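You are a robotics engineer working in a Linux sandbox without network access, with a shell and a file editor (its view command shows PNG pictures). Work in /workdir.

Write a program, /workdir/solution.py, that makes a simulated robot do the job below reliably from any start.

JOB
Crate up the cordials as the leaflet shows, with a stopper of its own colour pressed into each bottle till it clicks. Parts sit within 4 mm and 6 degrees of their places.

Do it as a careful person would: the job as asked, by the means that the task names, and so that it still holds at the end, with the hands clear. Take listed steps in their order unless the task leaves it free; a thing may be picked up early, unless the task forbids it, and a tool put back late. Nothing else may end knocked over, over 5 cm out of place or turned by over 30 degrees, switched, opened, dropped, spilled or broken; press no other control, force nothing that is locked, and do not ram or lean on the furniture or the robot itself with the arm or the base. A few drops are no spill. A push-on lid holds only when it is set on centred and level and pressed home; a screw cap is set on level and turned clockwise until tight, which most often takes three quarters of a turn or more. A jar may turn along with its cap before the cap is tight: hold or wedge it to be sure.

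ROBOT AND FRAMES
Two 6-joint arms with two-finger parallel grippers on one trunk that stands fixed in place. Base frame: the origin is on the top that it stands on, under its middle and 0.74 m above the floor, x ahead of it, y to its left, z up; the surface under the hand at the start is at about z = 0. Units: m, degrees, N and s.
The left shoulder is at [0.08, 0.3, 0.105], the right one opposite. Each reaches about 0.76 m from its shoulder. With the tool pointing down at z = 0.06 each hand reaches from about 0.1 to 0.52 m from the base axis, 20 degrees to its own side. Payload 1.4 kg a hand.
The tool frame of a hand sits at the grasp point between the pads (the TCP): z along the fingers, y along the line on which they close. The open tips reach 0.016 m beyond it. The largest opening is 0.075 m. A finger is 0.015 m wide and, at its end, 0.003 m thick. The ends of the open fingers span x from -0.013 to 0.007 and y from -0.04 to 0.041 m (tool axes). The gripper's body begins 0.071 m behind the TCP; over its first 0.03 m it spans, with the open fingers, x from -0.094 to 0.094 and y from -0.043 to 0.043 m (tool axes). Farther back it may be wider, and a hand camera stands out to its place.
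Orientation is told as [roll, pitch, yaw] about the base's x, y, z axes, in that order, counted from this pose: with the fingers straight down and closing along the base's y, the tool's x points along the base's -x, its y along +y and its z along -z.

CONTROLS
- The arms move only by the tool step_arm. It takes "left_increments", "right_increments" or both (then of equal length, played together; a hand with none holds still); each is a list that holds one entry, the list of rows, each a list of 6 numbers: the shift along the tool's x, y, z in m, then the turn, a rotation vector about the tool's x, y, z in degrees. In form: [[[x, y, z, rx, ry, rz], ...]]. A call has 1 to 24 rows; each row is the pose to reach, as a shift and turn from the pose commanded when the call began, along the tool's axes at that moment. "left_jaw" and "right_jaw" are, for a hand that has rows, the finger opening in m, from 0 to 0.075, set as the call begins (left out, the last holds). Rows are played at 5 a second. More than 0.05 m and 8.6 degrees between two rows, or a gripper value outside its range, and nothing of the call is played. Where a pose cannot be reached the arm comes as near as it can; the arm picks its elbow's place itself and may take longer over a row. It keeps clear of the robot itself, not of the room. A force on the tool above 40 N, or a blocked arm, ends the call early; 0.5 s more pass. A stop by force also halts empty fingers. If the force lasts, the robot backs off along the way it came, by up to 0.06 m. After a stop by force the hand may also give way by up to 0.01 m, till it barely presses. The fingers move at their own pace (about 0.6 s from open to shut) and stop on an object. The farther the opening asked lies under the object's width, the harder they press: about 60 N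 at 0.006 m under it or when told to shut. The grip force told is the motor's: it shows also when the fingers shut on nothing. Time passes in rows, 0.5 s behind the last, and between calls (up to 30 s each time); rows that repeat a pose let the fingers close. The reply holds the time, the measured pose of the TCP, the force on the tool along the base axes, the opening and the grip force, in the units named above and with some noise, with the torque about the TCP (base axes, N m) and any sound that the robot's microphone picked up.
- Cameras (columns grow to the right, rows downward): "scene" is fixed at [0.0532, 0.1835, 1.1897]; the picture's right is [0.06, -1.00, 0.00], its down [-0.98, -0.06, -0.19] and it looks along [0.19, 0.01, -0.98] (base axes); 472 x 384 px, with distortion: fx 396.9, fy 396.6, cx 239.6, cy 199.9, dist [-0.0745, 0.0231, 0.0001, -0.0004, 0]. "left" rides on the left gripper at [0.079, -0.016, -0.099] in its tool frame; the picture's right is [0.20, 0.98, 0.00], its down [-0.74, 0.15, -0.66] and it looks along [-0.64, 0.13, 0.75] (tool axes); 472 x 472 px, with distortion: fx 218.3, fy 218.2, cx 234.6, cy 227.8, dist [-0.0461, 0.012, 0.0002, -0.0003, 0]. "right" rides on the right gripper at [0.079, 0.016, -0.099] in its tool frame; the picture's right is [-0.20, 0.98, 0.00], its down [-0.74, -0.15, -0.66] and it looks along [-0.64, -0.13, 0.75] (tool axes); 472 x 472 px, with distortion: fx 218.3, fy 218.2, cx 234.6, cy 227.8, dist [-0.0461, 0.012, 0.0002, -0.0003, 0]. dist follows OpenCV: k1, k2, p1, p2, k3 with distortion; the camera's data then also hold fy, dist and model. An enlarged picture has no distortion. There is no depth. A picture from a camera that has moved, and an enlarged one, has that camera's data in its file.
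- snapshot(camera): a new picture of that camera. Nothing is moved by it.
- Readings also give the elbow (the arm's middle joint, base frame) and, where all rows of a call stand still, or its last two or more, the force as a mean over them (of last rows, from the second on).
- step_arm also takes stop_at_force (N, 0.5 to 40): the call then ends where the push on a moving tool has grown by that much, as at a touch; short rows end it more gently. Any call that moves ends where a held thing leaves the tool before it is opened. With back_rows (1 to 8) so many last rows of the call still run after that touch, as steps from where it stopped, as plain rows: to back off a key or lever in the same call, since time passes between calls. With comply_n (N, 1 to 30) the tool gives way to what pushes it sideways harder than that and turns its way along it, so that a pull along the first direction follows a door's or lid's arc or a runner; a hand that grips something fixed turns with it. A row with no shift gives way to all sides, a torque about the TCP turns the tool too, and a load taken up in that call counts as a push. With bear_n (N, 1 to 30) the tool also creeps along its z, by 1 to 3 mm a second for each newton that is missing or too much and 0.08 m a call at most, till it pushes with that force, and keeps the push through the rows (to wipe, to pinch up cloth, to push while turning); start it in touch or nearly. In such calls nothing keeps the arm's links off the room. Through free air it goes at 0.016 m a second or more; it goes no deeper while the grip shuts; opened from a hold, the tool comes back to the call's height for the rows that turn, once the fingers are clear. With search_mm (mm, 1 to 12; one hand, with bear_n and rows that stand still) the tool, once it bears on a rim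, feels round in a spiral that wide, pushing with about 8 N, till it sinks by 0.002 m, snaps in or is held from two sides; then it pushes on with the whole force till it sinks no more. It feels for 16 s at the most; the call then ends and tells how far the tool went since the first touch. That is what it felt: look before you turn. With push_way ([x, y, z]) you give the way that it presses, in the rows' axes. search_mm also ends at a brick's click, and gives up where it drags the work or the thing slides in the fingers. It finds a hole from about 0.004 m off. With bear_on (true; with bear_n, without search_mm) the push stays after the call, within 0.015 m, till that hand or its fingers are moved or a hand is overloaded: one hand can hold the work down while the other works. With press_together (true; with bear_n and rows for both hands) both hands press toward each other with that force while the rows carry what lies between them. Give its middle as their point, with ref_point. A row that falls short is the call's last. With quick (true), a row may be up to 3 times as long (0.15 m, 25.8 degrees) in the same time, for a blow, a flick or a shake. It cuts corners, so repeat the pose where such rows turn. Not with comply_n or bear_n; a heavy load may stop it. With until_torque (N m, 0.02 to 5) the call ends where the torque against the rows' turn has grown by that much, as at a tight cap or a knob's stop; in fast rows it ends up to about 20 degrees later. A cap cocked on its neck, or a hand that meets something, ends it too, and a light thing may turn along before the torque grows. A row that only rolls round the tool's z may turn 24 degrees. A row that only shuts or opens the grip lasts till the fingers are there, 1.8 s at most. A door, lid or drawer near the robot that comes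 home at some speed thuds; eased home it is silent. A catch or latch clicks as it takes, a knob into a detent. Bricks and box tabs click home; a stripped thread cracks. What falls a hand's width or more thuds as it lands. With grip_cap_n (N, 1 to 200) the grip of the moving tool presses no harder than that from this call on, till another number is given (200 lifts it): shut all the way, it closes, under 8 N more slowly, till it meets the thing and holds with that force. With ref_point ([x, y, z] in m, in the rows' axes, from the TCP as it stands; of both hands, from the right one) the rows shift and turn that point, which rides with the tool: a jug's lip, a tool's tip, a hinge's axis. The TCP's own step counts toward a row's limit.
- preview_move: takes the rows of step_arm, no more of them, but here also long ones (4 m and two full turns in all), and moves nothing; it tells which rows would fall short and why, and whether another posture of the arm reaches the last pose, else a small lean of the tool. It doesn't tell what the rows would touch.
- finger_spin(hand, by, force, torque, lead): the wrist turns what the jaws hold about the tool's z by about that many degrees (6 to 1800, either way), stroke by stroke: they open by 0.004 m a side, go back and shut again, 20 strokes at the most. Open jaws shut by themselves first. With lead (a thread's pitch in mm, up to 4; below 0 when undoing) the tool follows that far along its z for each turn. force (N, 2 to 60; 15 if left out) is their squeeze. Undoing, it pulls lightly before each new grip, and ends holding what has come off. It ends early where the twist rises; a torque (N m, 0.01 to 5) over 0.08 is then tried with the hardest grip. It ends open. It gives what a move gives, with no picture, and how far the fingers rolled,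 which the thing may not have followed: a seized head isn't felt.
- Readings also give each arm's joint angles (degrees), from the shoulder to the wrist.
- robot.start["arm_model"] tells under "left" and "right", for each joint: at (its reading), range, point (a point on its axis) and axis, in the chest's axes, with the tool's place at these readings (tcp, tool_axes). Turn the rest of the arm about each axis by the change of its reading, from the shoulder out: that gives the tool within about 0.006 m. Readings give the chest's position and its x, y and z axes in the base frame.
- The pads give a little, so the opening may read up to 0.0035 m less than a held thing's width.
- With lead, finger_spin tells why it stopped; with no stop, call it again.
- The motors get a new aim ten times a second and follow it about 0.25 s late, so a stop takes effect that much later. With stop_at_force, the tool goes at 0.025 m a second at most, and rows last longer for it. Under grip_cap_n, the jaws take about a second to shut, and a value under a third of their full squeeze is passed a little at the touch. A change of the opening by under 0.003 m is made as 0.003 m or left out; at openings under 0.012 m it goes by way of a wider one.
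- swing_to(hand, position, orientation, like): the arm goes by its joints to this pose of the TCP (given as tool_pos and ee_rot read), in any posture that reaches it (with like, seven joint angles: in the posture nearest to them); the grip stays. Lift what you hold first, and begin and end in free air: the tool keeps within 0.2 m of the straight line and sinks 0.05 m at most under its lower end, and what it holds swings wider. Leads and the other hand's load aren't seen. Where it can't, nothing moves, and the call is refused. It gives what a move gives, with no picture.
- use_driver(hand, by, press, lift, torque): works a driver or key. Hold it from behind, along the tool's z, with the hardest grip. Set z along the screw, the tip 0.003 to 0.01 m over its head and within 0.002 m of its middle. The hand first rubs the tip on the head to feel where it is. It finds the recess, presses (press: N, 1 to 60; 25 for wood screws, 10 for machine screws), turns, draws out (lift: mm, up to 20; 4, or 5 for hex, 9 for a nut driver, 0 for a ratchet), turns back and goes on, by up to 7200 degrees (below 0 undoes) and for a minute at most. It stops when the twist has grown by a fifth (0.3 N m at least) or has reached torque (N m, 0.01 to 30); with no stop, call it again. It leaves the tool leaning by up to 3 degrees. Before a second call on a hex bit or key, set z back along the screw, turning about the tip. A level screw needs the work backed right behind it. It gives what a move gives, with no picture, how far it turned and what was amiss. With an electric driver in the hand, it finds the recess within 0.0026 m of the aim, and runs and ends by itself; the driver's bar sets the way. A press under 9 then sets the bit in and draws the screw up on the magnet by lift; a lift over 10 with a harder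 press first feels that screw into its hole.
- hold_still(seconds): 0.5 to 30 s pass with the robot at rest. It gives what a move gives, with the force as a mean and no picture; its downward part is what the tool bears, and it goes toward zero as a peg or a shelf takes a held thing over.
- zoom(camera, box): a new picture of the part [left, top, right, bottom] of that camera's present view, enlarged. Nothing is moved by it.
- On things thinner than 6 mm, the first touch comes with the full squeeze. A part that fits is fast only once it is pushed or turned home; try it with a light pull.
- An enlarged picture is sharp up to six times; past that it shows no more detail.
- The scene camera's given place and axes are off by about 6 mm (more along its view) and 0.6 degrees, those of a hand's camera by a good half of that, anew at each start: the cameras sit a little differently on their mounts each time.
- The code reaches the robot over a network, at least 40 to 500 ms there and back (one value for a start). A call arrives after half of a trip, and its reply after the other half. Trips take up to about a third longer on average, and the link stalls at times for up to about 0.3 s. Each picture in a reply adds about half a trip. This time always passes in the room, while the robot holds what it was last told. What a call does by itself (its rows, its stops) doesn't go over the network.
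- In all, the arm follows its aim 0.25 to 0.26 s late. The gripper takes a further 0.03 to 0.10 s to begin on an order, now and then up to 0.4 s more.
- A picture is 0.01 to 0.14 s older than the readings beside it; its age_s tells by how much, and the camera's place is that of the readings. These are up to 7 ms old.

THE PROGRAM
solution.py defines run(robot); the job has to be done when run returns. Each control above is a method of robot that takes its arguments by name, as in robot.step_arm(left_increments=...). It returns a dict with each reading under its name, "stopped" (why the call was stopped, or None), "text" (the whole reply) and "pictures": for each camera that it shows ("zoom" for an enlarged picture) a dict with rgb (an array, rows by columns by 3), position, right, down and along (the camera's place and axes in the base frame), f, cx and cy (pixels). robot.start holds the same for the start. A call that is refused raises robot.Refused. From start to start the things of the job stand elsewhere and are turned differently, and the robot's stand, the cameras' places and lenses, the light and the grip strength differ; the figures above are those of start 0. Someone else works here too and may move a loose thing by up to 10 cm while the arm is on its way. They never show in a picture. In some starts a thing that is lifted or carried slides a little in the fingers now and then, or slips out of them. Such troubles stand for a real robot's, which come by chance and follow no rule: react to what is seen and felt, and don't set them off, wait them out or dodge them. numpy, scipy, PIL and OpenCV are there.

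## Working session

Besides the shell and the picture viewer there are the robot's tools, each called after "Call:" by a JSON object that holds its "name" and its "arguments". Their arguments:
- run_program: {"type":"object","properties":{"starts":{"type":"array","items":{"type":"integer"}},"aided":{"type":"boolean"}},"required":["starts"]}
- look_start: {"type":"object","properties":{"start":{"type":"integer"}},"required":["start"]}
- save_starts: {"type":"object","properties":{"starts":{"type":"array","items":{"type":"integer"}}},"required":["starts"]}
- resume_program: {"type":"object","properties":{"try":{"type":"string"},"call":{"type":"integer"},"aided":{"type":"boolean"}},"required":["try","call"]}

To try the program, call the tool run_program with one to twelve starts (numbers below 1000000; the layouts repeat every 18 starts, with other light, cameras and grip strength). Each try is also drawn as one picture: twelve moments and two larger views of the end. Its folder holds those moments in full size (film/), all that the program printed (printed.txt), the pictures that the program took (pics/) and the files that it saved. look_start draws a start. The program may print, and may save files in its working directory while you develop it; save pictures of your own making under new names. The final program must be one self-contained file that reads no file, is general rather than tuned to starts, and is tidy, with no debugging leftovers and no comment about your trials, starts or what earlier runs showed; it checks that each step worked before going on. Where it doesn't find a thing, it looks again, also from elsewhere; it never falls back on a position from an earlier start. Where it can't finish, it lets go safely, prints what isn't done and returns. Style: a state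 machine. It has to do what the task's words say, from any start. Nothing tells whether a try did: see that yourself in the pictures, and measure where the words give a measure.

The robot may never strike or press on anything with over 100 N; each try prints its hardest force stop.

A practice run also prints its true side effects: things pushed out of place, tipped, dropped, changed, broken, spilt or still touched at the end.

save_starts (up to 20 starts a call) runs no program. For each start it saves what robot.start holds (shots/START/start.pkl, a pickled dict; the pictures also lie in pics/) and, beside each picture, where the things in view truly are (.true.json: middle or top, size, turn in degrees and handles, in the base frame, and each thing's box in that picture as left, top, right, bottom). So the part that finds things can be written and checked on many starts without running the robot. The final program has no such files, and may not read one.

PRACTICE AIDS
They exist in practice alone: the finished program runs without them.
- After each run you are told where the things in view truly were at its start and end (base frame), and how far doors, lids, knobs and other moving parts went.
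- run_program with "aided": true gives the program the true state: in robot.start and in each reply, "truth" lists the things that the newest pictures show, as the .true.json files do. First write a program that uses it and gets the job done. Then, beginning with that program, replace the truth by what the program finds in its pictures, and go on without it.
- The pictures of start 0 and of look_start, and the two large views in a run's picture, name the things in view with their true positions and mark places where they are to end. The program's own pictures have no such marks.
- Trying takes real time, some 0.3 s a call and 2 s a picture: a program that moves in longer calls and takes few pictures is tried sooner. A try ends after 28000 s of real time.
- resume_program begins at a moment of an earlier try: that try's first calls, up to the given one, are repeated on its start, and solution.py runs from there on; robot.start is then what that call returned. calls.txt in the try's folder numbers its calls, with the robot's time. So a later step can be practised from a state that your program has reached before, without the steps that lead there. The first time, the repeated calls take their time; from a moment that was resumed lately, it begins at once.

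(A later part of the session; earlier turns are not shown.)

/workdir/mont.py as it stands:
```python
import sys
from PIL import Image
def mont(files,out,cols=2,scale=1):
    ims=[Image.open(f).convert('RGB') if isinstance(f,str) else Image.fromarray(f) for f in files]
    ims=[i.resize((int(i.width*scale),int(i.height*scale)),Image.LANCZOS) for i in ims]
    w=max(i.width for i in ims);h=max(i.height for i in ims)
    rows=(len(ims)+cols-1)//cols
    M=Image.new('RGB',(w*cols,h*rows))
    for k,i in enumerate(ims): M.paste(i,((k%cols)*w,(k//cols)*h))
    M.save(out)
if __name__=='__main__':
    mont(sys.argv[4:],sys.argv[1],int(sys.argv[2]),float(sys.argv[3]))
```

```bash
cd /workdir && cat src/look.py
```

```text
from survey import *

# ---------------------------------------------------------------- getting about and looking

HOME = np.radians([0, -15, -25, -15, 0, 0])
ABOVE_BOTTLES, ABOVE_ALL = 0.2, 0.29


def sample_points(thing):
    """A few points spread over a thing's outside."""
    corners = np.concatenate([solid.corners for solid in thing.shape.solids])
    return apply(thing.pose, corners[::max(len(corners) // 12, 1)])


def trust_in(thing, fits):
    """The trust in each sample of a thing, and of what rides on it, in the fits to some views."""
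    return np.concatenate([o.trust for outlines in fits for t, o in outlines.items() if t.rides_on(thing)] + [[0]])


def merit_of(trust):
    return (trust - 0.25).sum()


class Pilot:
    """Takes the arms from place to place through free air."""

    def __init__(self, rig):
        self.rig = rig

    def space(self, arm, floor=0.0, robot_balls=None):
        things = [thing for thing in self.rig.known() if not (arm.load and thing.rides_on(arm.load))]
        robot_balls = np.r_[self.rig.stand_balls(), self.rig.other(arm).balls()] if robot_balls is None else robot_balls
        return Space(arm, things, robot_balls, self.rig.FAR_X, floor)

    def ascent(self, arm, q, height):
        """Postures from q straight up, the tool leaning out as far as it must, till the hand is above a height."""
        space, T, path, extra = self.space(arm), forward(arm.foot.value, q), [q], 0.0
        while (arm_balls(link_frames(space.foot, path[-1]), arm.on_tool())[BASE_COUNT:] @ [0, 0, 1, -1]).min() < height:
            T, leans = lifted(T, 0.02), extra + np.arange(0, 14) * DEG
            Q = space.solve(pose(T[:3, 3]) @ turn(2, q[0]) @ turn(1, -leans) @ turn(2, -q[0]) @ pose(R=T[:3, :3]))
            if np.isnan(Q).all():
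                break
            k = np.isnan(Q[:, 0]).argmin()
            extra = leans[k]
            path.append(Q[k])

    def rise(self, arm):
        """Lifts a hand clear of all that may stand on the table, before any of it is known."""
        path = self.ascent(arm, arm.joints, ABOVE_ALL)
        if len(path) > 1:
            arm.follow(path, 0.02)

    def overhead(self, arm, q):
        """A posture over q that is clear of the bottles, as far as there is room."""
        path = self.ascent(arm, q, ABOVE_BOTTLES)
        room = self.space(arm).clearance(path, arm.on_tool())
        return path[np.flatnonzero(room >= min(room[0], 0.02))[-1]]

    def route(self, arm, q, jaw=None, floor=0.0):
        upright = arm.load.place.value[:3, :3] @ arm.load.pose[2, :3] if arm.load and self.keeps_level(arm, q) else None
        for margin, effort in ((0.025, 60), (0.014, 300), (0.009, 700))[:2 if floor else 3]:
            router = Router(self.space(arm, floor), arm.on_tool(jaw or 0.0), self.rig.rng, upright, margin)
            path = router.route(arm.joints, q, effort)
            if path is not None:
                return path
            upright = upright if arm.load and arm.load.kind == "bottle" else None
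        return None

    @staticmethod
    def keeps_level(arm, q):
        """Whether what the arm holds is to stay as it is against the vertical."""
        return forward(arm.foot.value, q)[2, :3] @ arm.pose[2, :3] > np.cos(12 * DEG)

    def go(self, arm, q, jaw=None):
        """Takes an arm to a posture. The other one steps aside where it bars the way."""
        path, other = self.route(arm, q, jaw), self.rig.other(arm)
        if path is None and other.load is None:
            aside = self.route(other, HOME + np.eye(6)[0] * SIDE[other.hand] * 50 * DEG)
            if aside is not None:
                other.follow(aside)
                path = self.route(arm, q, jaw)
        if path is None:
            raise Trouble(f"the {arm.hand} arm finds no free way")
        arm.follow(path, 0.025 if arm.load else 0.04, jaw)
        if arm.distance_to(forward(arm.foot.value, q)) > 0.02:
            arm.regain()
            raise Trouble(f"the {arm.hand} arm has not arrived")

    def climb(self, arm):
        """Takes an empty hand straight up over the bottles, as far as there is room."""
        path = self.ascent(arm, arm.joints, ABOVE_BOTTLES)
        room = self.space(arm).clearance(path, arm.on_tool())
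        path = path[:(room < min(room[0], 0.008) - 0.001).argmax() or None]
        if len(path) > 1:
            arm.follow(path, 0.04)

    def fly(self, arm, q, jaw=None):
        self.climb(arm)
        self.go(arm, q, jaw)


class Lookout:
    """Puts the cameras where they see what matters, and holds the belief against their pictures."""
    ENOUGH_FIXES = 5  # a fix is a picture from a hand that fits the known things, and so tells the errors of its arm

    def __init__(self, rig, pilot, survey):
        self.rig, self.pilot, self.survey = rig, pilot, survey
        self.fixes = dict.fromkeys(HANDS, 0)

    def high_postures(self, arm, floor, count, robot_balls=None):
        """Free postures at random."""
        Q = self.rig.rng.uniform([-115, -60, -55, -100, -50, -80], [115, 70, 45, -8, 50, 80], (count, 6)) * DEG
        Q[:, 0] = Q[:, 0] * 0.85 - 15 * DEG * SIDE[arm.hand]
        Q[:, 3] = np.clip(self.rig.rng.uniform(-75, 25, count) * DEG - Q[:, 1] - Q[:, 2], -120 * DEG, -8 * DEG)
        space = self.pilot.space(arm, floor, robot_balls)
        return Q[(space.slack(Q) > 0) & (space.clearance(Q, hand_balls(arm.hand, OPEN)) >= space.NEAR)]

    def shade(self, arm, Q, X):
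        """For each posture: which points the arm would hide from the scene camera."""
        balls = arm_balls(link_frames(arm.foot.value, Q), PALM_BALLS[::3] + [0, 0, 0, 0.025])
        return np.array([behind_balls(self.rig.scene.value[:3, 3], X, b) for b in balls])

    def sight(self, arm, Q, X, balls):
        """For each posture: how near its camera would see each point, as one over the distance."""
        lens = self.rig.lenses[arm.hand]
        own = moved_balls(inv(arm.mount.value), finger_balls(OPEN)[::2] * [1, 1, 1, 1.5])
        cameras, seen = forward(arm.foot.value, Q) @ arm.mount.value, []
        for C, Y in zip(cameras, apply(inv(cameras), X)):
            ok = (Y[:, 2] > 0.12) & lens.shows(lens.project(Y), 25)
            if ok.any():
                ok[ok] = ~behind_balls(np.zeros(3), Y[ok], own) & ~behind_balls(C[:3, 3], X[ok], balls)
            seen.append(ok / np.maximum(norm(Y), 0.25))
        return np.array(seen)

    def uncover(self, arm):
        """Moves an arm to where it hides the least from the scene camera."""
        grid = np.meshgrid(range(-120, 121, 15), (-45, -30, -15, 0), (-40, -20, 0, 20))
        swivel, shoulder, elbow = (angles.ravel() * DEG for angles in grid)
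        Q = np.c_[swivel, shoulder, elbow, np.clip(-60 * DEG - shoulder - elbow, -2, -0.15), np.zeros((len(swivel), 2))]
        Q = Q[self.pilot.space(arm, ABOVE_ALL - 0.02).clearance(Q, arm.on_tool()) > 0.025]
        if len(Q):
            hides = self.shade(arm, Q, TABLE_POINTS) @ self.survey.chances / self.survey.chances.sum()
            best = Q[np.argsort(hides + 0.01 * travel(Q - arm.joints))[:4]]
            routes = (self.pilot.route(arm, q, floor=self.floor) for q in best)
            path = next((path for path in routes if path is not None), None)
            if path is not None:
                arm.follow(path, 0.04)

    @property
    def floor(self):
        """The height over which no thing can be in the way that has not been found."""
        return (ABOVE_BOTTLES if self.survey.leaflet.found else ABOVE_ALL - 0.02) - 0.02

    def tour(self, arm, count):
        """Looks at the table from postures that are unlike each other, which also tells the errors of the arm."""
        rig, survey = self.rig, self.survey
        Q = self.high_postures(arm, self.floor + 0.02, 4000)
        apart, balls = np.full(len(Q), 1.0), rig.other(arm).balls()
        for _ in range(count if len(Q) else 0):
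            things = [thing for thing in rig.known() if thing.kind not in ("leaflet", "rack")]
            X, weights = [thing.middle for thing in things], [1 + 4 * (thing in survey.unproven) for thing in things]
            if survey.missing():
                X += list(TABLE_POINTS[rig.rng.choice(len(TABLE_POINTS), 30, p=survey.chances / survey.chances.sum())])
                weights += [0.5 if self.fixes[arm.hand] < 3 else 2] * 30
            worth = self.sight(arm, Q, np.array(X), balls) @ weights
            k = np.argmax(np.sqrt(worth / (worth.max() + 1e-9)) * apart - 0.05 * travel(Q - arm.joints))
            apart = np.minimum(apart, norm((Q - Q[k]) * [0.8, 0.8, 0.8, 0.8, 1, 0.7]))
            path = self.pilot.route(arm, Q[k], floor=self.floor)
            if path is not None:
                arm.follow(path, 0.04)
                paints = self.watch(rig.picture(arm.hand), arm.hand)
                if paints and survey.missing():
                    survey.search(paints)

    def hunt(self):
        """Looks for all that is missing, with the scene camera and with those of the free hands."""
        survey, arms = self.survey, [arm for arm in self.rig.arms.values() if not arm.load]
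        sought = set(survey.missing())
        for attempt in range(5):
            if attempt == 3:
                survey.refuted.clear()
            for step in (self.pilot.climb, self.uncover):
                for arm in arms:
                    step(arm)
            survey.search(self.watch(survey.whole_scene(), "scene"))
            for arm in arms:
                calibrated = self.fixes[arm.hand] >= self.ENOUGH_FIXES
                if not calibrated or survey.missing() or survey.unproven and attempt:
                    self.tour(arm, 3 if calibrated else 7)
            for thing in survey.loose():
                if thing.found and thing in sought and survey.likenesses(thing):
                    self.check(thing)
                if thing.flavour and thing in survey.unproven and attempt == 1:
                    survey.lose(thing)
            sought, doubted = set(survey.missing()), survey.unproven.intersection(survey.loose())
            if not sought and min(self.fixes.values()) >= self.ENOUGH_FIXES and (attempt or not doubted):
                return

    def stand_by(self, arm, busy, X, also):
        """Posts an arm clear of the other one's busy postures, with its camera on the points X."""
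        other, stand = self.rig.other(arm), self.rig.stand_balls()
        balls = arm_balls(link_frames(other.foot.value, busy), PALM_BALLS[::3] + [0, 0, 0, 0.025])
        Q = self.high_postures(arm, ABOVE_BOTTLES - 0.02, 2500, stand)
        if self.pilot.space(arm, ABOVE_BOTTLES - 0.04, stand).clearance(arm.joints[None], arm.on_tool())[0] > 0.015:
            Q = np.r_[[arm.joints], Q]
        if not len(Q):
            raise Trouble(f"the {arm.hand} arm finds no room")
        own = arm_balls(link_frames(arm.foot.value, Q), hand_balls(arm.hand, OPEN)[::4])[:, FIXED_COUNT:]
        gaps = np.min([ball_gaps(own, posed).min(1) for posed in balls], 0) + 0.015 * (travel(Q - arm.joints) < 0.001)
        Q = Q[gaps >= min(0.075, gaps.max() - 0.008)]
        rays = unit(X.mean(0) - (forward(arm.foot.value, Q) @ arm.mount.value)[:, :3, 3])
        across = norm(np.cross(rays, unit(X.mean(0) - self.rig.scene.value[:3, 3])))
        worth = np.sqrt(self.sight(arm, Q, X, balls[-1]).mean(1) / 3) * (0.4 + 0.6 * across) * (rays[:, 2] < -0.2)
        Q, worth = Q[worth >= np.sort(worth)[-80:][0]], worth[worth >= np.sort(worth)[-80:][0]]
        worth -= self.shade(arm, Q, X).mean(1) + 0.3 * self.shade(arm, Q, also).mean(1)
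        q = Q[np.argmax(worth + 0.15 * (travel(Q - arm.joints) < 0.001))]
        if travel(q - arm.joints) > 0.001:
            self.pilot.fly(arm, q, OPEN)

    def verdict(self, thing, outlines, paints):
        """Whether a view bears a thing's pose out (1), gainsays it (-1) or can't tell (0)."""
        def judged(value, low, high):
            return int(value > high) - int(value < low)

        parts, votes = [thing] if thing.flavour else self.survey.family(thing), 0
        for part in parts:
            if part.flavour:
                seen, match = paints.agreement(part, self.rig.known(), self.rig.balls())
                samples = len(outlines[part].edge) if part in outlines else 0
                edges = np.clip(3 * (outlines[part].support - 0.3), -0.4, 0.6) if samples > 25 else 0
                if seen > 0.25:
                    votes += judged(match + edges, -0.2, 0.2)
                elif part is thing and samples > 40:
                    votes += judged(edges, -0.35, 0.1)
        wood = np.concatenate([outlines[part].trust for part in parts if part in outlines and not part.flavour] + [[]])
        return int(np.sign(votes + (2 * judged(wood.mean(), 0.3, 0.45) if len(wood) > 15 else 0)))

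    def watch(self, view, camera):
        """Holds the loose things against a wide view. Returns its paints, unless the camera could not be placed."""
        rig, survey, saved = self.rig, self.survey, self.rig.belief.save()
        outlines, paints = rig.fit(view), Paints(view, rig)
        verdicts = {thing: self.verdict(thing, outlines, paints) for thing in survey.loose() if thing.found}
        if camera in HANDS and sum(verdicts.values()) < (2 if self.fixes[camera] < 3 else 0):
            rig.belief.restore(saved)
            paints = None
            if self.fixes[camera] < self.ENOUGH_FIXES:
                return None
        elif camera in HANDS:
            self.fixes[camera] += 1
            survey.unproven -= {thing for thing, verdict in verdicts.items() if verdict > 0}
        for thing, verdict in verdicts.items():
            if verdict < 0 and not survey.often_lost(thing):
                self.check(thing)
        return paints

    def check(self, thing):
        """Takes a closer look at a loose thing, and loses it where that does not bear it out."""
        verdicts = self.look([thing], [name for name in CAMERAS if self.fixes.get(name, 1)], thorough=True)[thing]
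        if min(verdicts, default=0) < 0 and sum(verdicts) < (thing in self.survey.unproven):
            self.survey.lose(thing)

    def all_in_place(self, cameras):
        """Whether the loose things still are where they were."""
        missing = len(self.survey.missing())
        for name in cameras:
            self.watch(self.rig.picture(name), name)
        return len(self.survey.missing()) == missing

    def close_views(self, things, cameras, X):
        """Enlarged views of the points X, from those cameras that would show any of the things."""
        rig, views = self.rig, []
        parts = [part for thing in things for part in self.survey.family(thing)]
        for name in cameras:
            lens = rig.lenses[name]
            ahead = X[apply(inv(lens.camera()[0]), X)[:, 2] > 0.03]
            shown = [len(Outline(lens, part, rig.known(), rig.balls()).edge) for part in parts]
            if len(ahead) and max(shown, default=0) >= 6:
                views.append(rig.picture_of(name, (ahead[:, None] + corners(*[(-0.014, 0.014)] * 3)).reshape(-1, 3)))
        return views

    def better_pose(self, thing, views, fits, thorough):
        """A pose, beyond the doubt that there was, which the views bear out clearly better; or None."""
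        trust = trust_in(thing, fits)
        guesses = [(T, 0.3) for T in self.survey.likenesses(thing)] if thorough else []
        if thing.bearer in self.rig.arms.values() and trust.mean() < (0.5 if thing.flavour else 0.66):
            guesses += [(thing.pose, scale) for scale in (1, 1.5, 2, 3)]
            guesses += [(T, 1) for T in self.survey.slides(thing) if trust.mean() < 0.35]
        elif trust.mean() < 0.6:
            guesses += [(thing.pose, 1)]
        trials = [self.survey.trial(thing, T, scale, views) for T, scale in guesses]
        best, T = max(trials, key=lambda trial: merit_of(trial[0]), default=(trust, None))
        return T if merit_of(best) > max(1.2 * merit_of(trust), 0) + 3 else None

    def look(self, things, cameras, X=None, thorough=False):
        """Fits the belief to enlarged pictures of some things. Returns the verdicts on each and on what bears it."""
        rig, X = self.rig, np.concatenate([sample_points(thing) for thing in things]) if X is None else X
        views = self.close_views(things, cameras, X)
        things = list(dict.fromkeys([thing.root for thing in things] + things))
        for thing in things:
            thing.loosen(0.15)
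        saved, fits = rig.belief.save(), [rig.fit(view) for view in views]
        for thing in things:
            T = self.better_pose(thing, views, fits, thorough)
            if T is not None:
                fitted, T = rig.belief.save(), inv(thing.bearer.pose) @ T if thing.bearer else T
                rig.belief.restore(saved)
                self.survey.suppose(thing, thing.bearer.pose @ T if thing.bearer else T, 0.5)
                supposed, refits = rig.belief.save(), [rig.fit(view) for view in views]
                if merit_of(trust_in(thing, refits)) > merit_of(trust_in(thing, fits)):
                    saved, fits = supposed, refits
                else:
                    rig.belief.restore(fitted)
        paints = [Paints(view, rig) for view in views]
        return {thing: [self.verdict(thing, *shown) for shown in zip(fits, paints)] for thing in things}
```

```bash
cd /workdir && cat src/belief.py && cat tmp/trace.py
```

```text
from shapes import *

# ---------------------------------------------------------------- what is believed
# One Kalman filter holds the errors of the arms and cameras and the poses of all things.


class Belief:
    """The joint covariance of all estimates."""
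    SIZE = 210

    def __init__(self):
        self.covariance, self.estimates = np.zeros((self.SIZE, self.SIZE)), []

    def values(self):
        return [e.value for e in self.estimates]

    def shift(self, values, change):
        """Sets every estimate to its entry in values plus its part of the change."""
        for e, value in zip(self.estimates, values):
            e.value = value + change[e.rows] if value.ndim == 1 else value @ twist(change[e.rows])

    def save(self):
        return self.values(), self.covariance.copy()

    def restore(self, saved):
        self.covariance = saved[1].copy()
        self.shift(saved[0], np.zeros(self.SIZE))


class Estimate:
    """Six numbers of the filter: a vector, or a pose whose error is counted in its own frame."""

    def __init__(self, belief, value, sigmas):
        self.belief, self.rows = belief, slice(6 * len(belief.estimates), 6 * len(belief.estimates) + 6)
        belief.estimates.append(self)
        self.reset(value, sigmas)

    def fade(self, kept):
        self.belief.covariance[self.rows] *= kept
        self.belief.covariance[:, self.rows] *= kept

    def loosen(self, sigmas, frame=np.eye(4)):
        A = adjoint(frame) * sigmas
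        self.belief.covariance[self.rows, self.rows] += A @ A.T

    def reset(self, value, sigmas, frame=np.eye(4)):
        self.value = np.array(value, float)
        self.fade(0)
        self.loosen(sigmas, frame)

    def mounted(self, T=np.eye(4), jacobian=None):
        """This pose on top of another, and how it moves (in the base frame) with the filter's errors."""
        T = T @ self.value
        jacobian = np.zeros((6, Belief.SIZE)) if jacobian is None else jacobian.copy()
        jacobian[:, self.rows] += adjoint(T)
        return T, jacobian


class Thing:
    """A thing of the job. Its pose is counted from what bears it: the table (None), another thing or an arm."""

    def __init__(self, belief, kind, shape, flavour=None):
        self.kind, self.shape, self.flavour = kind, shape, flavour
        self.name = f"{flavour} {kind}" if flavour else kind
        self.place, self.bearer = Estimate(belief, np.eye(4), 0), None
        self.found, self.seated, self.failed_ways = False, False, []

    @property
    def known(self):
        return self.found and (self.bearer is None or self.bearer.known)

    @property
    def root(self):
        return self.bearer.root if isinstance(self.bearer, Thing) else self

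    def rides_on(self, other):
        return self is other or isinstance(self.bearer, Thing) and self.bearer.rides_on(other)

    def frame(self):
        return self.place.mounted(*self.bearer.frame()) if self.bearer else self.place.mounted()

    @property
    def pose(self):
        return self.bearer.pose @ self.place.value if self.bearer else self.place.value

    @property
    def middle(self):
        return apply(self.pose, UP * self.shape.height / 2)

    def gap(self, balls):
        return (self.shape.distance(apply(inv(self.pose), balls[:, :3])) - balls[:, 3]).min()

    def put(self, T, sigmas, bearer=None, about=None):
        """Takes a new pose; the sigmas are counted in the frame `about`, else level, where the thing rests."""
        about = pose(apply(T, UP * self.shape.height / 2 * (T[2, 2] < 0.9))) if about is None else about
        self.place.reset(inv(bearer.pose) @ T if bearer else T, sigmas, inv(T) @ about)
        self.bearer, self.found = bearer, True

    def seat(self, height):
        """From now on the thing is taken to stand upright at this height on what bears it."""
        x, y, _ = apply(self.place.value, UP * self.shape.height / 2)
        self.put(self.bearer.pose @ flat_pose(x, y, yaw_of(self.place.value), height), 0, self.bearer)
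        self.seated = True
        self.loosen(0.7)

    def loosen(self, scale):
        """Allows for a shift that was not seen: a slide in the fingers, play in its place, a push over the table."""
        frame = self.pose
        if isinstance(self.bearer, Arm):
            frame, sigmas = self.bearer.pose, spread([0.004, 0.0003, 0.004], np.radians([0.7, 6, 0.7]))
        elif self.seated:
            sigmas = spread([0.0015, 0.0015, 0], np.radians([0, 0, 1]))
        elif self.bearer:
            sigmas = spread([0.0015, 0.0015, 0.003], np.radians([2, 2, 1]))
        elif frame[2, 2] > 0.9:
            sigmas = spread([0.008, 0.008, 0], np.radians([0, 0, 4]))
        else:
            frame, sigmas = pose(self.middle), spread([0.008, 0.008, 0.0005], np.radians([3, 3, 15]))
        self.place.loosen(sigmas * scale, inv(self.pose) @ frame)


class Arm:
    """Where an arm truly is, given what its motors read.

    The errors are the place of its foot, the zeros of its joints, their flex under load and their play, a small
    wobble that changes with the posture, and the mount of its camera.
    """
    FLEX = np.radians([0, 0.03, 0.19, 0.25, 0.9, 0])
    PLAY = np.radians([0.13, 0.02, 0.01, 0.02, 0.05, 0.08])
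    WOBBLE = spread(0.0004, 0.08 * DEG)
    known = True

    def __init__(self, belief, hand, start):
        self.hand, self.nominal_foot = hand, flat_pose(0.06, 0.3 * SIDE[hand])
        tool = pose(start[hand + "_tool_pos"], from_rpy(start[hand + "_ee_rot"]))
        self.nominal_mount = inv(tool) @ camera_pose(start["pictures"][hand])
        self.foot = Estimate(belief, self.nominal_foot, np.array([0.006, 0.006, 0.003, 0.012, 0.012, 0.002]))
        self.zero = Estimate(belief, np.zeros(6), np.radians([1.5, 1.5, 2, 2.5, 3, 2.5]))
        self.flex = Estimate(belief, self.FLEX, self.FLEX * 0.5)
        self.play = Estimate(belief, self.PLAY, self.PLAY * 0.4)
        self.wobble = Estimate(belief, np.eye(4), self.WOBBLE)
        self.mount = Estimate(belief, self.nominal_mount, spread(0.0035, 0.35 * DEG))
        self.reading, self.trail = inverse(self.nominal_foot, tool), np.zeros(6)
        self.jaw, self.load, self.push = start[hand + "_grip_width"], None, 0.0

    def take_reading(self, q):
        change = q - self.reading
        self.trail = np.clip(self.trail + change / self.PLAY, -1, 1)
        kept = np.exp(-np.abs(change).max() / 0.3)
        self.wobble.value = twist(untwist(self.wobble.value) * kept)
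        self.wobble.fade(kept)
        self.wobble.loosen(self.WOBBLE * np.sqrt(1 - kept ** 2))
        self.reading = q

    def load_torques(self, frames):
        """Torques from the weight of what is held, and from pushing it straight down on to something."""
        if self.load is None:
            return np.zeros(6)
        middle = apply(frames[6] @ self.load.place.value, UP * self.load.shape.height * 0.4)
        pads = apply(frames[6], (PAD_MIDDLE, 0, 0.009 * (self.load.kind == "stopper")))
        weight = joint_torques(frames, middle, -9.81 * self.load.shape.mass * UP)
        return weight + joint_torques(frames, pads, self.push * UP)

    def torques(self, q):
        frames = link_frames(self.nominal_foot, q + self.zero.value)
        return weight_torques(frames) + self.load_torques(frames)

    def bent(self, q):
        """The true joint angles at a reading."""
        return q + self.zero.value + self.flex.value * self.torques(q) - self.play.value * self.trail

    def unbent(self, joints):
        """The reading at which the true joint angles are these."""
        q = joints - self.zero.value
        return q + joints - self.bent(q)

    @property
    def joints(self):
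        return self.bent(self.reading)

    @property
    def pose(self):
        return forward(self.foot.value, self.joints) @ self.wobble.value

    def frame(self):
        foot, jacobian = self.foot.mounted()
        frames = link_frames(foot, self.joints)
        twists = joint_twists(frames)
        jacobian[:, self.zero.rows] = twists
        jacobian[:, self.flex.rows] = twists * self.torques(self.reading)
        jacobian[:, self.play.rows] = -twists * self.trail
        return self.wobble.mounted(frames[6], jacobian)

    def balls(self):
        frames = link_frames(self.foot.value, self.joints)
        frames[6] = frames[6] @ self.wobble.value
        return arm_balls(frames, hand_balls(self.hand, self.jaw))

    def camera(self):
        return self.mount.mounted(*self.frame())


def camera_pose(picture):
    return pose(picture["position"], orthonormal(np.array([picture[k] for k in ("right", "down", "along")]).T))


# ---- dev trace
import functools as _ft, pickle as _pk, os as _os
np.set_printoptions(precision=1, suppress=True, linewidth=220)
_log = open('log.txt', 'w'); _S = {'t': 0, 'truth': [], 'job': None, 'n': 0, 'pic': 0, 'seen': {}, 'stop': None}; _marks = []; _verd = []
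def note(*a): print('%4d %4.0fs' % (_S['n'], _S['t']), *a, file=_log, flush=True)
_FL = dict(purple='plum', yellow='apple', pink='rhubarb', plum='plum', apple='apple', rhubarb='rhubarb')
def _tname(x):
    n = x['name'].split(); return n[-1] if n[-1] in ('crate', 'rack', 'block', 'leaflet') else x['name'] if n[-1] == 'divider' else _FL.get(n[0], '') + ' ' + n[-1]
def _near(t):
    xs = [x for x in _S['truth'] if _tname(x) == t.name]
    return min(xs, key=lambda x: norm(x['centre'] - t.middle)) if xs and t.known else None
def _err(t):
    x = _near(t); return '' if x is None else 'err%s tilt %.1f/%.0f' % ((t.middle - x['centre']) * 1e3, tilt_of(t.pose) / DEG, x.get('tilt', -1))
def _wrap(cls, name, after):
    f = getattr(cls, name)
    @_ft.wraps(f)
    def g(self, *a, **k):
        r = f(self, *a, **k); after(self, r, *a, **k); return r
    setattr(cls, name, g)
def _cam(rig, view): return next(n for n, l in rig.lenses.items() if l.camera == view.camera)
def _call(rig, r, name, **k):
    _S['n'] += 1; _S['t'] = r.get('time_s', _S['t']); _S['pic'] += len(r.get('pictures', {})); _S['force'] = {h: r.get(h + '_ft_force') for h in HANDS}
    if r.get('pictures') and 'truth' in r:
        _S['truth'] = r['truth']['things'] if isinstance(r['truth'], dict) else r['truth']
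        for x in _S['truth']:
            old = _S['seen'].setdefault(x['name'], []); c = np.array(x['centre']); held = any(a.load and a.load.name == _tname(x) for a in rig.arms.values()) or _S['job'].leg and _S['job'].leg.thing.name == _tname(x) and _S['state'] in ('verify', 'release')
            if all(norm(c - o) > 0.007 for o in old):
                if _S['t'] > 100 and not held: note('TRUTH NEW', x['name'], c * 1e3, x.get('yaw'), x.get('tilt'))
                old.append(c)
    if r.get('stopped'): note('STOPPED', r['stopped'][:150])
    for l in r['text'].splitlines():
        if any(w in l for w in ('sound', 'click', 'thud', 'heard', 'reach')): note('TEXT', l[:150])
_wrap(Rig, 'call', _call)
def _fit(rig, r, view, wanted=None, search=True):
    j = _S['job']; cam = _cam(rig, view)
    if wanted: return
    _marks.append((_S['n'], cam, {t.name + str(k): (o.uv, o.trust) for k, (t, o) in enumerate(r.items()) if hasattr(o, 'trust')}))
    if j.leg and view.focal[0] not in (rig.lenses[cam].focal[0],):
        ts = [j.leg.thing] + ([j.leg.target.bearer] if j.leg.target.bearer and j.leg.arm.load else [])
        s = ' | '.join('%s n%d s%.2f %s' % (t.kind, len(r[t].edge), r[t].support, _err(t)) for t in ts if t in r)
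        if j.leg.arm.load: s += ' miss %s' % (j.leg.arm.miss(j.setting_pose(), j.key_points()).mean(0) * 1e3)
        note('  fit', cam, s)
    else: note('  fit', cam, ' '.join('%.2f' % o.support for o in r.values()))
_wrap(Rig, 'fit', _fit)
def _verdict(l, r, thing, outlines, paints):
    o = outlines.get(thing); x = _near(thing); a = paints.agreement(thing, l.rig.known(), l.rig.balls()) if thing.flavour else (0, 0)
    _verd.append(dict(n=_S['n'], state=_S['state'], cam=_cam(l.rig, paints.view), f=paints.view.focal[0], name=thing.name, v=r, seen=a[0], match=a[1], ne=len(o.edge) if o else 0, sup=o.support if o else 0, err=None if x is None else thing.middle - x['centre'], tilt=(tilt_of(thing.pose) / DEG, x and x.get('tilt')), bearer=type(thing.bearer).__name__, pos=thing.middle))
    if r < 0: note('  NEG', thing.name, _cam(l.rig, paints.view), 'seen %.2f match %.2f' % a, 'n%d s%.2f' % (_verd[-1]['ne'], _verd[-1]['sup']), _err(thing))
_wrap(Lookout, 'verdict', _verdict)
_wrap(Lookout, 'better_pose', lambda l, r, t, *a: r is not None and note('  BETTER', t.name, untwist(inv(t.pose) @ r) * np.repeat([1e3, 1 / DEG], 3), _err(t)))
_wrap(Survey, 'accept', lambda s, r, t, T, view: note('  FOUND', t.name, _cam(s.rig, view), t.middle * 1e3, _err(t)))
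_wrap(Survey, 'lose', lambda s, r, t: note('  LOST', t.name, t.middle * 1e3))
def _glide(arm, r, T, *a, **k):
    j = _S['job']; P = j.key_points() if arm.load else np.zeros((1, 3))
    note('    glide', arm.hand[0], 'miss', arm.miss(T, P).mean(0) * 1e3, 'h %.1f' % (j.height() * 1e3) if arm.load else '', 'push %.1f' % arm.push, 'F', np.round(_S['force'][arm.hand]), 'jaw %.1f' % (arm.jaw * 1e3), 'tilt %.1f' % (norm(rotvec((inv(T) @ arm.pose)[:3, :3])) / DEG))
_wrap(Drive, 'glide', _glide)
_wrap(Pilot, 'go', lambda p, r, arm, q, *a, **k: note('   go', arm.hand, (q / DEG).round(), 'miss', arm.miss(forward(arm.foot.value, q), np.zeros((1, 3)))[0] * 1e3))
def _state(name):
    f = getattr(Job, name)
    @_ft.wraps(f)
    def g(self, *a):
        _S['job'] = self; l = self.leg; _S['state'] = name
        note(name.upper(), *([l.thing.name, l.thing.middle * 1e3, l.arm.hand, 'lean %.0f' % (np.arctan2(l.hold.tool[0, 2], -l.hold.tool[2, 2]) / DEG), l.hold.point * 1e3, 'price %.1f' % l.price, 'to', l.target.pose[:3, 3] * 1e3] if name == 'approach' else []))
        if name == 'choose' and not self.legs:
            for t in self.rig.things: note('  THING', t.name, t.middle * 1e3 if t.known else 'MISSING', _err(t), 'unproven' * (t in self.survey.unproven))
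            for a_ in self.rig.arms.values(): note('   zero', a_.zero.value / DEG, 'mount', untwist(inv(a_.nominal_mount) @ a_.mount.value) * np.repeat([1e3, 1 / DEG], 3), 'sd', np.sqrt(np.diag(self.rig.belief.covariance)[a_.mount.rows][:3]) * 1e3)
        if name in ('choose', 'recover', 'search'):
            robot, self.rig.robot = self.rig.robot, None; _os.makedirs('ck', exist_ok=True)
            try: _pk.dump((name, _dump(self)), open('ck/%04d.pkl' % _S['n'], 'wb'))
            except Exception as e: note('ck failed', repr(e))
            self.rig.robot = robot
        if _S['stop'] and _S['stop'](self, name): return None
        try: return f(self, *a)
        except Trouble as e: note('TROUBLE', e); raise
    setattr(Job, name, g)
class _P(_pk.Pickler):
    def persistent_id(s, o): return o.__name__ if isinstance(o, type) and globals().get(o.__name__) is o and o.__module__ == Job.__module__ else None
class _U(_pk.Unpickler):
    def persistent_load(s, n): return globals()[n]
def _dump(job):
    import io, zlib; b = io.BytesIO(); rgb = {n: l.rgb for n, l in job.rig.lenses.items()}
    for l in job.rig.lenses.values(): l.rgb = None
    try: _P(b, 4).dump(job)
    finally:
        for n, l in job.rig.lenses.items(): l.rgb = rgb[n]
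    return zlib.compress(b.getvalue(), 1)
def _load(fn):
    import io, zlib; name, b = _pk.load(open(fn, 'rb')); return name, _U(io.BytesIO(zlib.decompress(b))).load()
for _n in 'prepare search choose approach reach grasp draw lift carry align lower press release verify recover trace inspect give_up report'.split():
    if hasattr(Job, _n): _state(_n)
_run0 = run
def run(robot):
    try: _run0(robot)
    finally:
        _pk.dump(_marks, open('marks.pkl', 'wb')); _pk.dump(_verd, open('verd.pkl', 'wb')); print('pictures', _S['pic'], 'time', _S['t'], 'rss', __import__('resource').getrusage(0).ru_maxrss // 1024)
```

```bash
cd /workdir && cat src/rig.py
```

```text
from space import *

# ---------------------------------------------------------------- driving the arms


class Trouble(Exception):
    """A step did not work as meant."""


class Drive(Arm):
    """Moves an arm. A joint trails its aim by its friction, so the aim runs that far ahead of where it should be."""
    FRICTION = np.radians([0.14, 0.18, 0.26, 0.15, 0.24, 0.22])
    FRICTION_PER_TORQUE = np.radians([0, 0.05, 0.05, 0.24, 0.24, 0.24])
    STIFFNESS = np.array([80, 80, 80, 10, 10, 10.0])

    def __init__(self, rig, hand):
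        super().__init__(rig.belief, hand, rig.robot.start)
        self.rig, self.aim, self.way, self.bias = rig, self.reading.copy(), np.zeros(6), np.zeros(6)
        self.held_width = 0.0

    def read(self, reply):
        T = pose(reply[self.hand + "_tool_pos"], from_rpy(reply[self.hand + "_ee_rot"]))
        q = inverse(self.nominal_foot, T)
        if np.isnan(q).any():
            q = np.radians((np.delete(reply[self.hand + "_joint angles"], 2) - READING_ZERO) * READING_SIGN[self.hand])
        self.take_reading(q)
        self.jaw = reply[self.hand + "_grip_width"]

    @property
    def lost_load(self):
        return self.load is not None and self.jaw < 0.45 * self.held_width

    def sag(self, q):
        """How far the aim must lie off a reading to bear the load and to push."""
        return -self.load_torques(link_frames(self.nominal_foot, q + self.zero.value)) / self.STIFFNESS

    def aim_for(self, q):
        friction = self.FRICTION + self.FRICTION_PER_TORQUE * np.abs(self.torques(q))
        return np.clip(q + self.sag(q) + self.bias + self.way * friction, LOWEST, HIGHEST)

    def send(self, aims, jaw=None):
        """Plays one row for each aim."""
        while len(aims):
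            poses = inv(forward(self.nominal_foot, self.aim)) @ forward(self.nominal_foot, np.array(aims[:24]))
            rows = [untwist(T) for T in poses]
            count = next((k for k, row in enumerate(rows) if norm(row[3:]) > 2.4), len(rows))
            rows = [[float(v) for v in np.r_[row[:3], row[3:] / DEG]] for row in rows[:count]]
            grip = {} if jaw is None else {self.hand + "_jaw": float(jaw)}
            for aim in aims[:count]:
                rest = aims[count - 1] - aim
                self.trail = np.where(np.abs(rest) > 1.5 * DEG, np.sign(rest), self.trail)
            reply = self.rig.call("step_arm", **{self.hand + "_increments": [rows]}, **grip)
            self.aim, aims, jaw = aims[count - 1], aims[count:], None
            if reply["stopped"] or "out of reach" in reply["text"]:
                for arm in self.rig.arms.values():
                    if arm is self or f"{arm.hand} hand" in str(reply["stopped"]):
                        arm.regain()
                raise Trouble(f"the {self.hand} arm was stopped")
            if self.lost_load:
                raise Trouble(f"the {self.load.name} has slipped out")

    def regain(self):
        """Makes the aim known again after a stop, by sending the arm to where it is."""
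        self.aim, self.way, self.bias, self.push = self.reading, np.zeros(6), np.zeros(6), 0.0
        aim = np.clip(self.reading + self.sag(self.reading) * (not self.lost_load), LOWEST, HIGHEST)
        T, like = forward(self.nominal_foot, aim), aim / DEG * READING_SIGN[self.hand] + READING_ZERO
        self.rig.call("swing_to", hand=self.hand, position=[float(v) for v in T[:3, 3]], orientation=to_rpy(T[:3, :3]),
                      like=[float(v) for v in np.insert(like, 2, 0)])
        self.aim = aim

    def follow(self, path, stride=0.035, jaw=None, learn=0.5, push=None):
        """Goes along a path of true postures, gently at both ends, while the downward push changes to a new value."""
        push = self.push if push is None else push
        lengths = np.r_[0, np.cumsum(np.maximum(travel(np.diff(path, axis=0)), 1e-9))]
        count = int(np.ceil(max(lengths[-1] / stride + 0.5, abs(push - self.push) / 3)))
        shares = np.convolve(np.ones(count), [0.25, 0.5, 0.25]) if count > 1 else np.array([0.7, 0.3])
        marks = np.unique(np.r_[np.cumsum(shares) / shares.sum() * lengths[-1], lengths[1:-1]])
        postures = np.array([np.interp(marks, lengths, joint) for joint in np.transpose(path)]).T
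        aims, last = [], self.reading
        for joints, self.push in zip(postures, np.interp(marks, lengths[[0, -1]], [self.push, push])):
            q = self.unbent(joints)
            moves = np.abs(q - last) > 0.04 * DEG
            self.way, last = np.where(moves, np.sign(q - last), self.way), np.where(moves, q, last)
            aims.append(self.aim_for(q))
        aims, self.push = self.within_row_limits(aims), push
        self.send(aims + aims[-1:], jaw)
        self.bias = self.bias + learn * np.clip(q - self.reading, -0.7 * DEG, 0.7 * DEG)

    def pulse(self, T, peak):
        """Pushes down ever harder at a pose and eases off again, all in one call."""
        joints, ramp, aims = self.posture_for(T), np.linspace(self.push, peak, 12), []
        if np.isnan(joints).any():
            joints = self.joints
        for self.push in np.r_[ramp[1:], peak, ramp[::-1]]:
            aims.append(self.aim_for(self.unbent(joints)))
        self.send(self.within_row_limits(aims))

    def within_row_limits(self, aims):
        rows, last = [], self.aim
        for aim in aims:
            step = untwist(inv(forward(self.nominal_foot, last)) @ forward(self.nominal_foot, aim))
            rows += list(np.linspace(last, aim, int(max(norm(step[:3]) / 0.045, norm(step[3:]) / (7.5 * DEG))) + 2)[1:])
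            last = aim
        return rows

    def posture_for(self, T):
        return inverse(self.foot.value, T @ inv(self.wobble.value))

    def glide(self, T, stride=0.012, **options):
        """Takes the tool along a straight line to a pose."""
        start = self.pose
        step = untwist(inv(start) @ T)
        shares = np.linspace(0, 1, int(norm(step[:3]) / 0.02) + 2)
        path = self.posture_for(start @ np.array([twist(step * share) for share in shares]))
        if np.isnan(path).any():
            raise Trouble(f"the {self.hand} arm is too short")
        self.follow(path, stride, **options)

    def miss(self, T, points):
        """How far points that ride on the tool are from where they would be with the tool at T."""
        return apply(self.pose, points) - apply(T, points)

    def distance_to(self, T):
        return norm((self.pose - T)[:3, 3])

    def settle(self, T, points=np.zeros((1, 3)), tolerance=0.0008):
        """Corrects the aim till these points on the tool are about where they should be. Height counts for less."""
        for leeway in (1, 1, 1, 1.3, 1.7, 2.2, 3):
            if norm(self.miss(T, points) * [1, 1, 0.4]).max() < tolerance * leeway:
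                break
            self.glide(T)

    def grip(self, jaw):
        self.send([self.aim] * 5, jaw)

    def let_go(self, jaw):
        """Opens the fingers, once what they hold bears its own weight."""
        if self.load and not self.lost_load:
            self.glide(self.pose, learn=0, push=9.81 * self.load.shape.mass)
        self.load, self.push = None, 0.0
        self.grip(jaw)

    def on_tool(self, jaw=0.0):
        """Balls of the hand, as open as it is or is to be, and of what it holds."""
        balls = hand_balls(self.hand, max(jaw, self.jaw))
        return np.r_[balls, moved_balls(self.load.place.value, self.load.shape.balls)] if self.load else balls


class Rig:
    """The robot: both arms, the cameras, and the things that they have found."""
    FAR_X = 0.78

    def __init__(self, robot):
        self.robot, self.belief, self.rng = robot, Belief(), np.random.default_rng(0)
        self.arms = {hand: Drive(self, hand) for hand in HANDS}
        self.lenses = {name: View(robot.start["pictures"][name], None) for name in CAMERAS}
        self.scene = Estimate(self.belief, camera_pose(robot.start["pictures"]["scene"]),
                              np.array([0.006, 0.006, 0.01, 0.011, 0.011, 0.011]))
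        for name, lens in self.lenses.items():
            lens.rgb, lens.camera = None, self.arms[name].camera if name in HANDS else self.scene.mounted
        self.things, self.heard, self.woods = [], "", {}

    def call(self, name, **arguments):
        """Calls a control of the robot, and takes in its readings and what it has heard."""
        try:
            reply = getattr(self.robot, name)(**arguments)
        except self.robot.Refused as refusal:
            raise Trouble(f"{name} was refused: {refusal}") from refusal
        if "left_tool_pos" in reply:
            for arm in self.arms.values():
                arm.read(reply)
        self.heard += str(reply.get("heard") or "")
        return reply

    def stand_balls(self):
        shift = np.mean([(arm.foot.value - arm.nominal_foot)[:, 3] for arm in self.arms.values()], 0)
        feet = [moved_balls(arm.foot.value, FOOT_BALLS) for arm in self.arms.values()]
        return np.concatenate([POLE_BALLS + shift] + feet)

    def balls(self):
        """The whole robot as it may hide things, with room for the corners of the links."""
        arms = np.array([arm.balls() for arm in self.arms.values()])
        arms[:, FIXED_COUNT + 1:LINK_COUNT, 3] += 0.015
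        return np.r_[arms.reshape(-1, 4), self.stand_balls()]

    def fixed_balls(self, arm):
        """The parts of the robot that are in an arm's way wherever the other arm is."""
        return np.r_[self.stand_balls(), self.other(arm).balls()[:len(LINK_BALLS[0])]]

    def other(self, arm):
        return self.arms[OTHER[arm.hand]]

    def known(self):
        return [thing for thing in self.things if thing.known]

    def picture(self, name, middle=None, half=None):
        """A view from a camera: whole, or enlarged about a pixel."""
        lens = self.lenses[name]
        if middle is None:
            picture = self.call("snapshot", camera=name)["pictures"][name]
        else:
            half = np.clip(half, lens.size[0] / 12, lens.size[0] / 2) * lens.size / lens.size[0]
            middle = np.clip(middle, half, lens.size - half)
            frame = [int(round(v)) for v in np.r_[middle - half, middle + half]]
            picture = self.call("zoom", camera=name, box=frame)["pictures"]["zoom"]
        if name in HANDS:
            arm = self.arms[name]
            q = inverse(arm.nominal_foot, camera_pose(picture) @ inv(arm.nominal_mount))
            arm.take_reading(np.where(np.isnan(q), arm.reading, q))
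        return View(picture, lens.camera)

    def picture_of(self, name, points):
        """A view from a camera, enlarged to just hold these points."""
        lens = self.lenses[name]
        uv = np.clip(lens.pixels(points), 0, lens.size)
        least = lens.size[0] / 2 * lens.focal[0] / norm(points.mean(0) - lens.camera()[0][:3, 3]) / 4000
        half = max(((uv.max(0) - uv.min(0)) * lens.size[0] / lens.size).max() / 2 + 4, least)
        if half > lens.size[0] * 0.42:
            return self.picture(name)
        return self.picture(name, (uv.max(0) + uv.min(0)) / 2, half)

    def fit(self, view, wanted=None, search=True):
        """Fits the belief to a view. Returns the outline of each thing that it shows."""
        wanted = wanted or [thing for thing in self.known() if thing.kind not in ("leaflet", "rack")]
        outlines = fit_view(self.belief, view, wanted, self.known(), self.balls, self.rng, search)
        return {outline.thing: outline for outline in outlines}
```

```bash
cd /workdir && for s in 72 76 82; do echo == $s; grep -n "TROUBLE the .* arm was stopped" -B7 -A3 runs/022_start$s/log.txt | grep -v "fit " | cut -d- -f2- | cut -c1-210 | sed 's/  */ /g'; done
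```

```text
== 72
 247 511s glide l miss [-3.1 1.5 -3.3] push 0.0 F [ 1. -5. 1.] jaw 56.1 tilt 0.4
 249 513s glide l miss [-1.4 1.2 -1.2] push 0.0 F [-2. 4. -2.] jaw 56.1 tilt 0.3
 250 515s glide l miss [-0.6 -0.1 -0. ] push 0.0 F [-2. 4. -3.] jaw 56.1 tilt 0.3
 250 515s GRASP
 251 517s LIFT
 252 521s STOPPED stopped in row 13 (left hand): the held thing left the tool; the commanded pose is now the measured one
280: 253 522s TROUBLE the left arm was stopped
 253 522s RECOVER
 253 522s LOST plum bottle [ 200.8 -181.5 121.2]
 255 526s TRACE
== 76
 624 1165s go left [-79. 27. 7. -84. -17. -12.] miss [1.5 0.9 1.3]
 624 1165s REACH
 626 1167s glide l miss [-0.9 -0.1 0.6] push 0.0 F [-0. 5. 0.] jaw 51.8 tilt 0.4
 627 1169s TEXT left hand out of reach, approached as far as the arm can: row 4 (row 4: the arm would meet the robot's body; short by 0.004 m and 0.0 degrees)
723: 628 1170s TROUBLE the left arm was stopped
 628 1170s RECOVER
 630 1176s CHOOSE
 630 1176s APPROACH apple stopper [ 134.2 -246.4 14.7] left lean 52 [ 0. 0. 27.7] price 3.7 to [ 411.6 -142.7 158.1]
 631 1182s go left [-83. 25. -26. -50. 1. 3.] miss [ 2.3 0.5 -3.6]
 634 1185s TEXT left hand out of reach, approached as far as the arm can: row 9 (row 9: the arm would meet the other arm; short by 0.004 m and 0.0 degrees)
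731: 635 1186s TROUBLE the left arm was stopped
 635 1186s RECOVER
 637 1192s CHOOSE
 637 1192s APPROACH apple stopper [ 134.2 -246.4 14.7] right lean 28 [ 0. 0. 26.4] price 4.1 to [ 411.7 -142.7 158.1]
 638 1200s go left [-38. -9. -4. -37. 6. 6.] miss [-0.1 -4.2 -0.2]
 640 1209s go right [ 42. -51. 27. -9. -18. -40.] miss [3.9 0.4 2.9]
 643 1213s TEXT right hand out of reach, approached as far as the arm can: row 10 (row 10: the arm would meet the robot's body; short by 0.006 m and 1.0 degrees)
740: 644 1214s TROUBLE the right arm was stopped
 644 1214s RECOVER
 646 1219s CHOOSE
 646 1219s APPROACH apple stopper [ 134.2 -246.4 14.7] right lean 0 [ 0. 0. 22.5] price 4.1 to [ 386.6 -350.5 0. ]
== 82
 441 805s glide l miss [-0.4 0.3 -0.9] push 0.0 F [ 3. -3. 0.] jaw 55.8 tilt 0.3
 442 808s glide l miss [-0.1 0.6 1.9] push 0.0 F [ 1. -1. 1.] jaw 55.8 tilt 0.1
 443 808s GRASP
 444 811s LIFT
 445 814s STOPPED stopped in row 12 (left hand): the arm was blocked; the commanded pose is now the measured one
492: 446 815s TROUBLE the left arm was stopped
 446 815s RECOVER
 446 815s LIFT
 447 818s glide l miss [-0.2 -0.6 1.9] h 21.3 push 0.0 F [-7. 6. -6.] jaw 26.2 tilt 0.3
```

```bash
cd /workdir && ls tmp | tr '\n' ' '; grep -l "_load(" tmp/*.py; grep -n "class Replay" -A32 dev.py tmp/*.py | cut -c1-220 | head -60
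```

```text
004_start21.pkl 004_start3.pkl 004_start39.pkl C005.pkl a.png aims.py aims2.py aims_017_start20.pkl aims_017_start21.pkl aims_017_start24.pkl aims_017_start26.pkl aims_017_start29.pkl b.png ba.py c.png cal21.pkl cal3.pkl ck.py cols.pkl e1.py e10.py e2.py e3.py e4.py e5.py e6.py e7.py e8.py e9.py ed.py ed1.py ed2.py ed20.py ed21.py ed22.py ed23.py ed3.py ed30.py ed31.py ed32.py ed33.py ed34.py ed35.py ed4.py ed5.py ed6.py ed7.py ed8.py exp_block.py f1.txt f2.txt fb.py feas.py feas2.py feas3.py fits.py fr.npy furn0.pkl furn1.pkl furn10.pkl furn11.pkl furn12.pkl furn13.pkl furn14.pkl furn15.pkl furn16.pkl furn17.pkl furn2.pkl furn3.pkl furn4.pkl furn5.pkl furn6.pkl furn7.pkl furn8.pkl furn9.pkl gs.py gs2.py gs3.py gs_016_start19.pkl gs_016_start20.pkl gs_016_start21.pkl gs_016_start22.pkl gs_016_start23.pkl gs_016_start24.pkl gs_016_start25.pkl gs_016_start26.pkl gs_016_start30.pkl gs_016_start32.pkl gs_016_start33.pkl gs_016_start35.pkl lag.py layouts.pkl m2.py m3.py m4.py meas.py mos.py probe.py q1.py q2.py q3.py raw.py recorder.py reg.py replay.py solution_017.py src_015 stop1.py sv.py sv_new.txt sv_old.txt t.py t1.py t10.py t11.py t12.py t13.py t2.py t3.py t30.py t31.py t32.py t33.py t34.py t35.py t36.py t37.py t38.py t4.py t5.py t6.py t7.py t8.py t9.py things.py trace.py unused.py vd.py tmp/ck.py
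tmp/solution_017.py
tmp/trace.py
dev.py:88:class Replay:
dev.py-89-    class Refused(Exception): pass
dev.py-90-    def __init__(s,run,strict=True):
dev.py-91-        s.dir=sorted(glob.glob(f'/workdir/runs/{run}'))[-1]; s.log=pickle.load(open(s.dir+'/rec.pkl','rb')); s.start=s.log[0][2]; s.k=0; s.strict=strict
dev.py-92-        import os
dev.py-93-        fs=sorted((f for f in glob.glob(s.dir+'/pics/*.png') if not os.path.basename(f).startswith('000_')),key=lambda f:int(os.path.basename(f).split('_')[0]))
dev.py-94-        s.files=dict(zip([k for k,l in enumerate(s.log) if k and not isinstance(l[2],str) and l[2]['pictures']],fs))
dev.py-95-    def reply(s,k):
dev.py-96-        n,kw,r=s.log[k]
dev.py-97-        if k==0: return r
dev.py-98-        if isinstance(r,str): raise s.Refused(r)
dev.py-99-        r=dict(r); r['pictures']={c:dict(p,rgb=np.ascontiguousarray(cv2.imread(s.files[k])[...,::-1])) for c,p in r['pictures'].items()}
dev.py-100-        return r
dev.py-101-    def __getattr__(s,name):
dev.py-102-        def f(**kw):
dev.py-103-            s.k+=1
dev.py-104-            if s.k>=len(s.log): raise SystemExit('end of log')
dev.py-105-            if s.log[s.k][0]!=name or kw.get('camera')!=s.log[s.k][1].get('camera'): raise SystemExit(f'diverged at {s.k}: {name} vs {s.log[s.k][0]}')
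dev.py-106-            return s.reply(s.k)
dev.py-107-        return f
```

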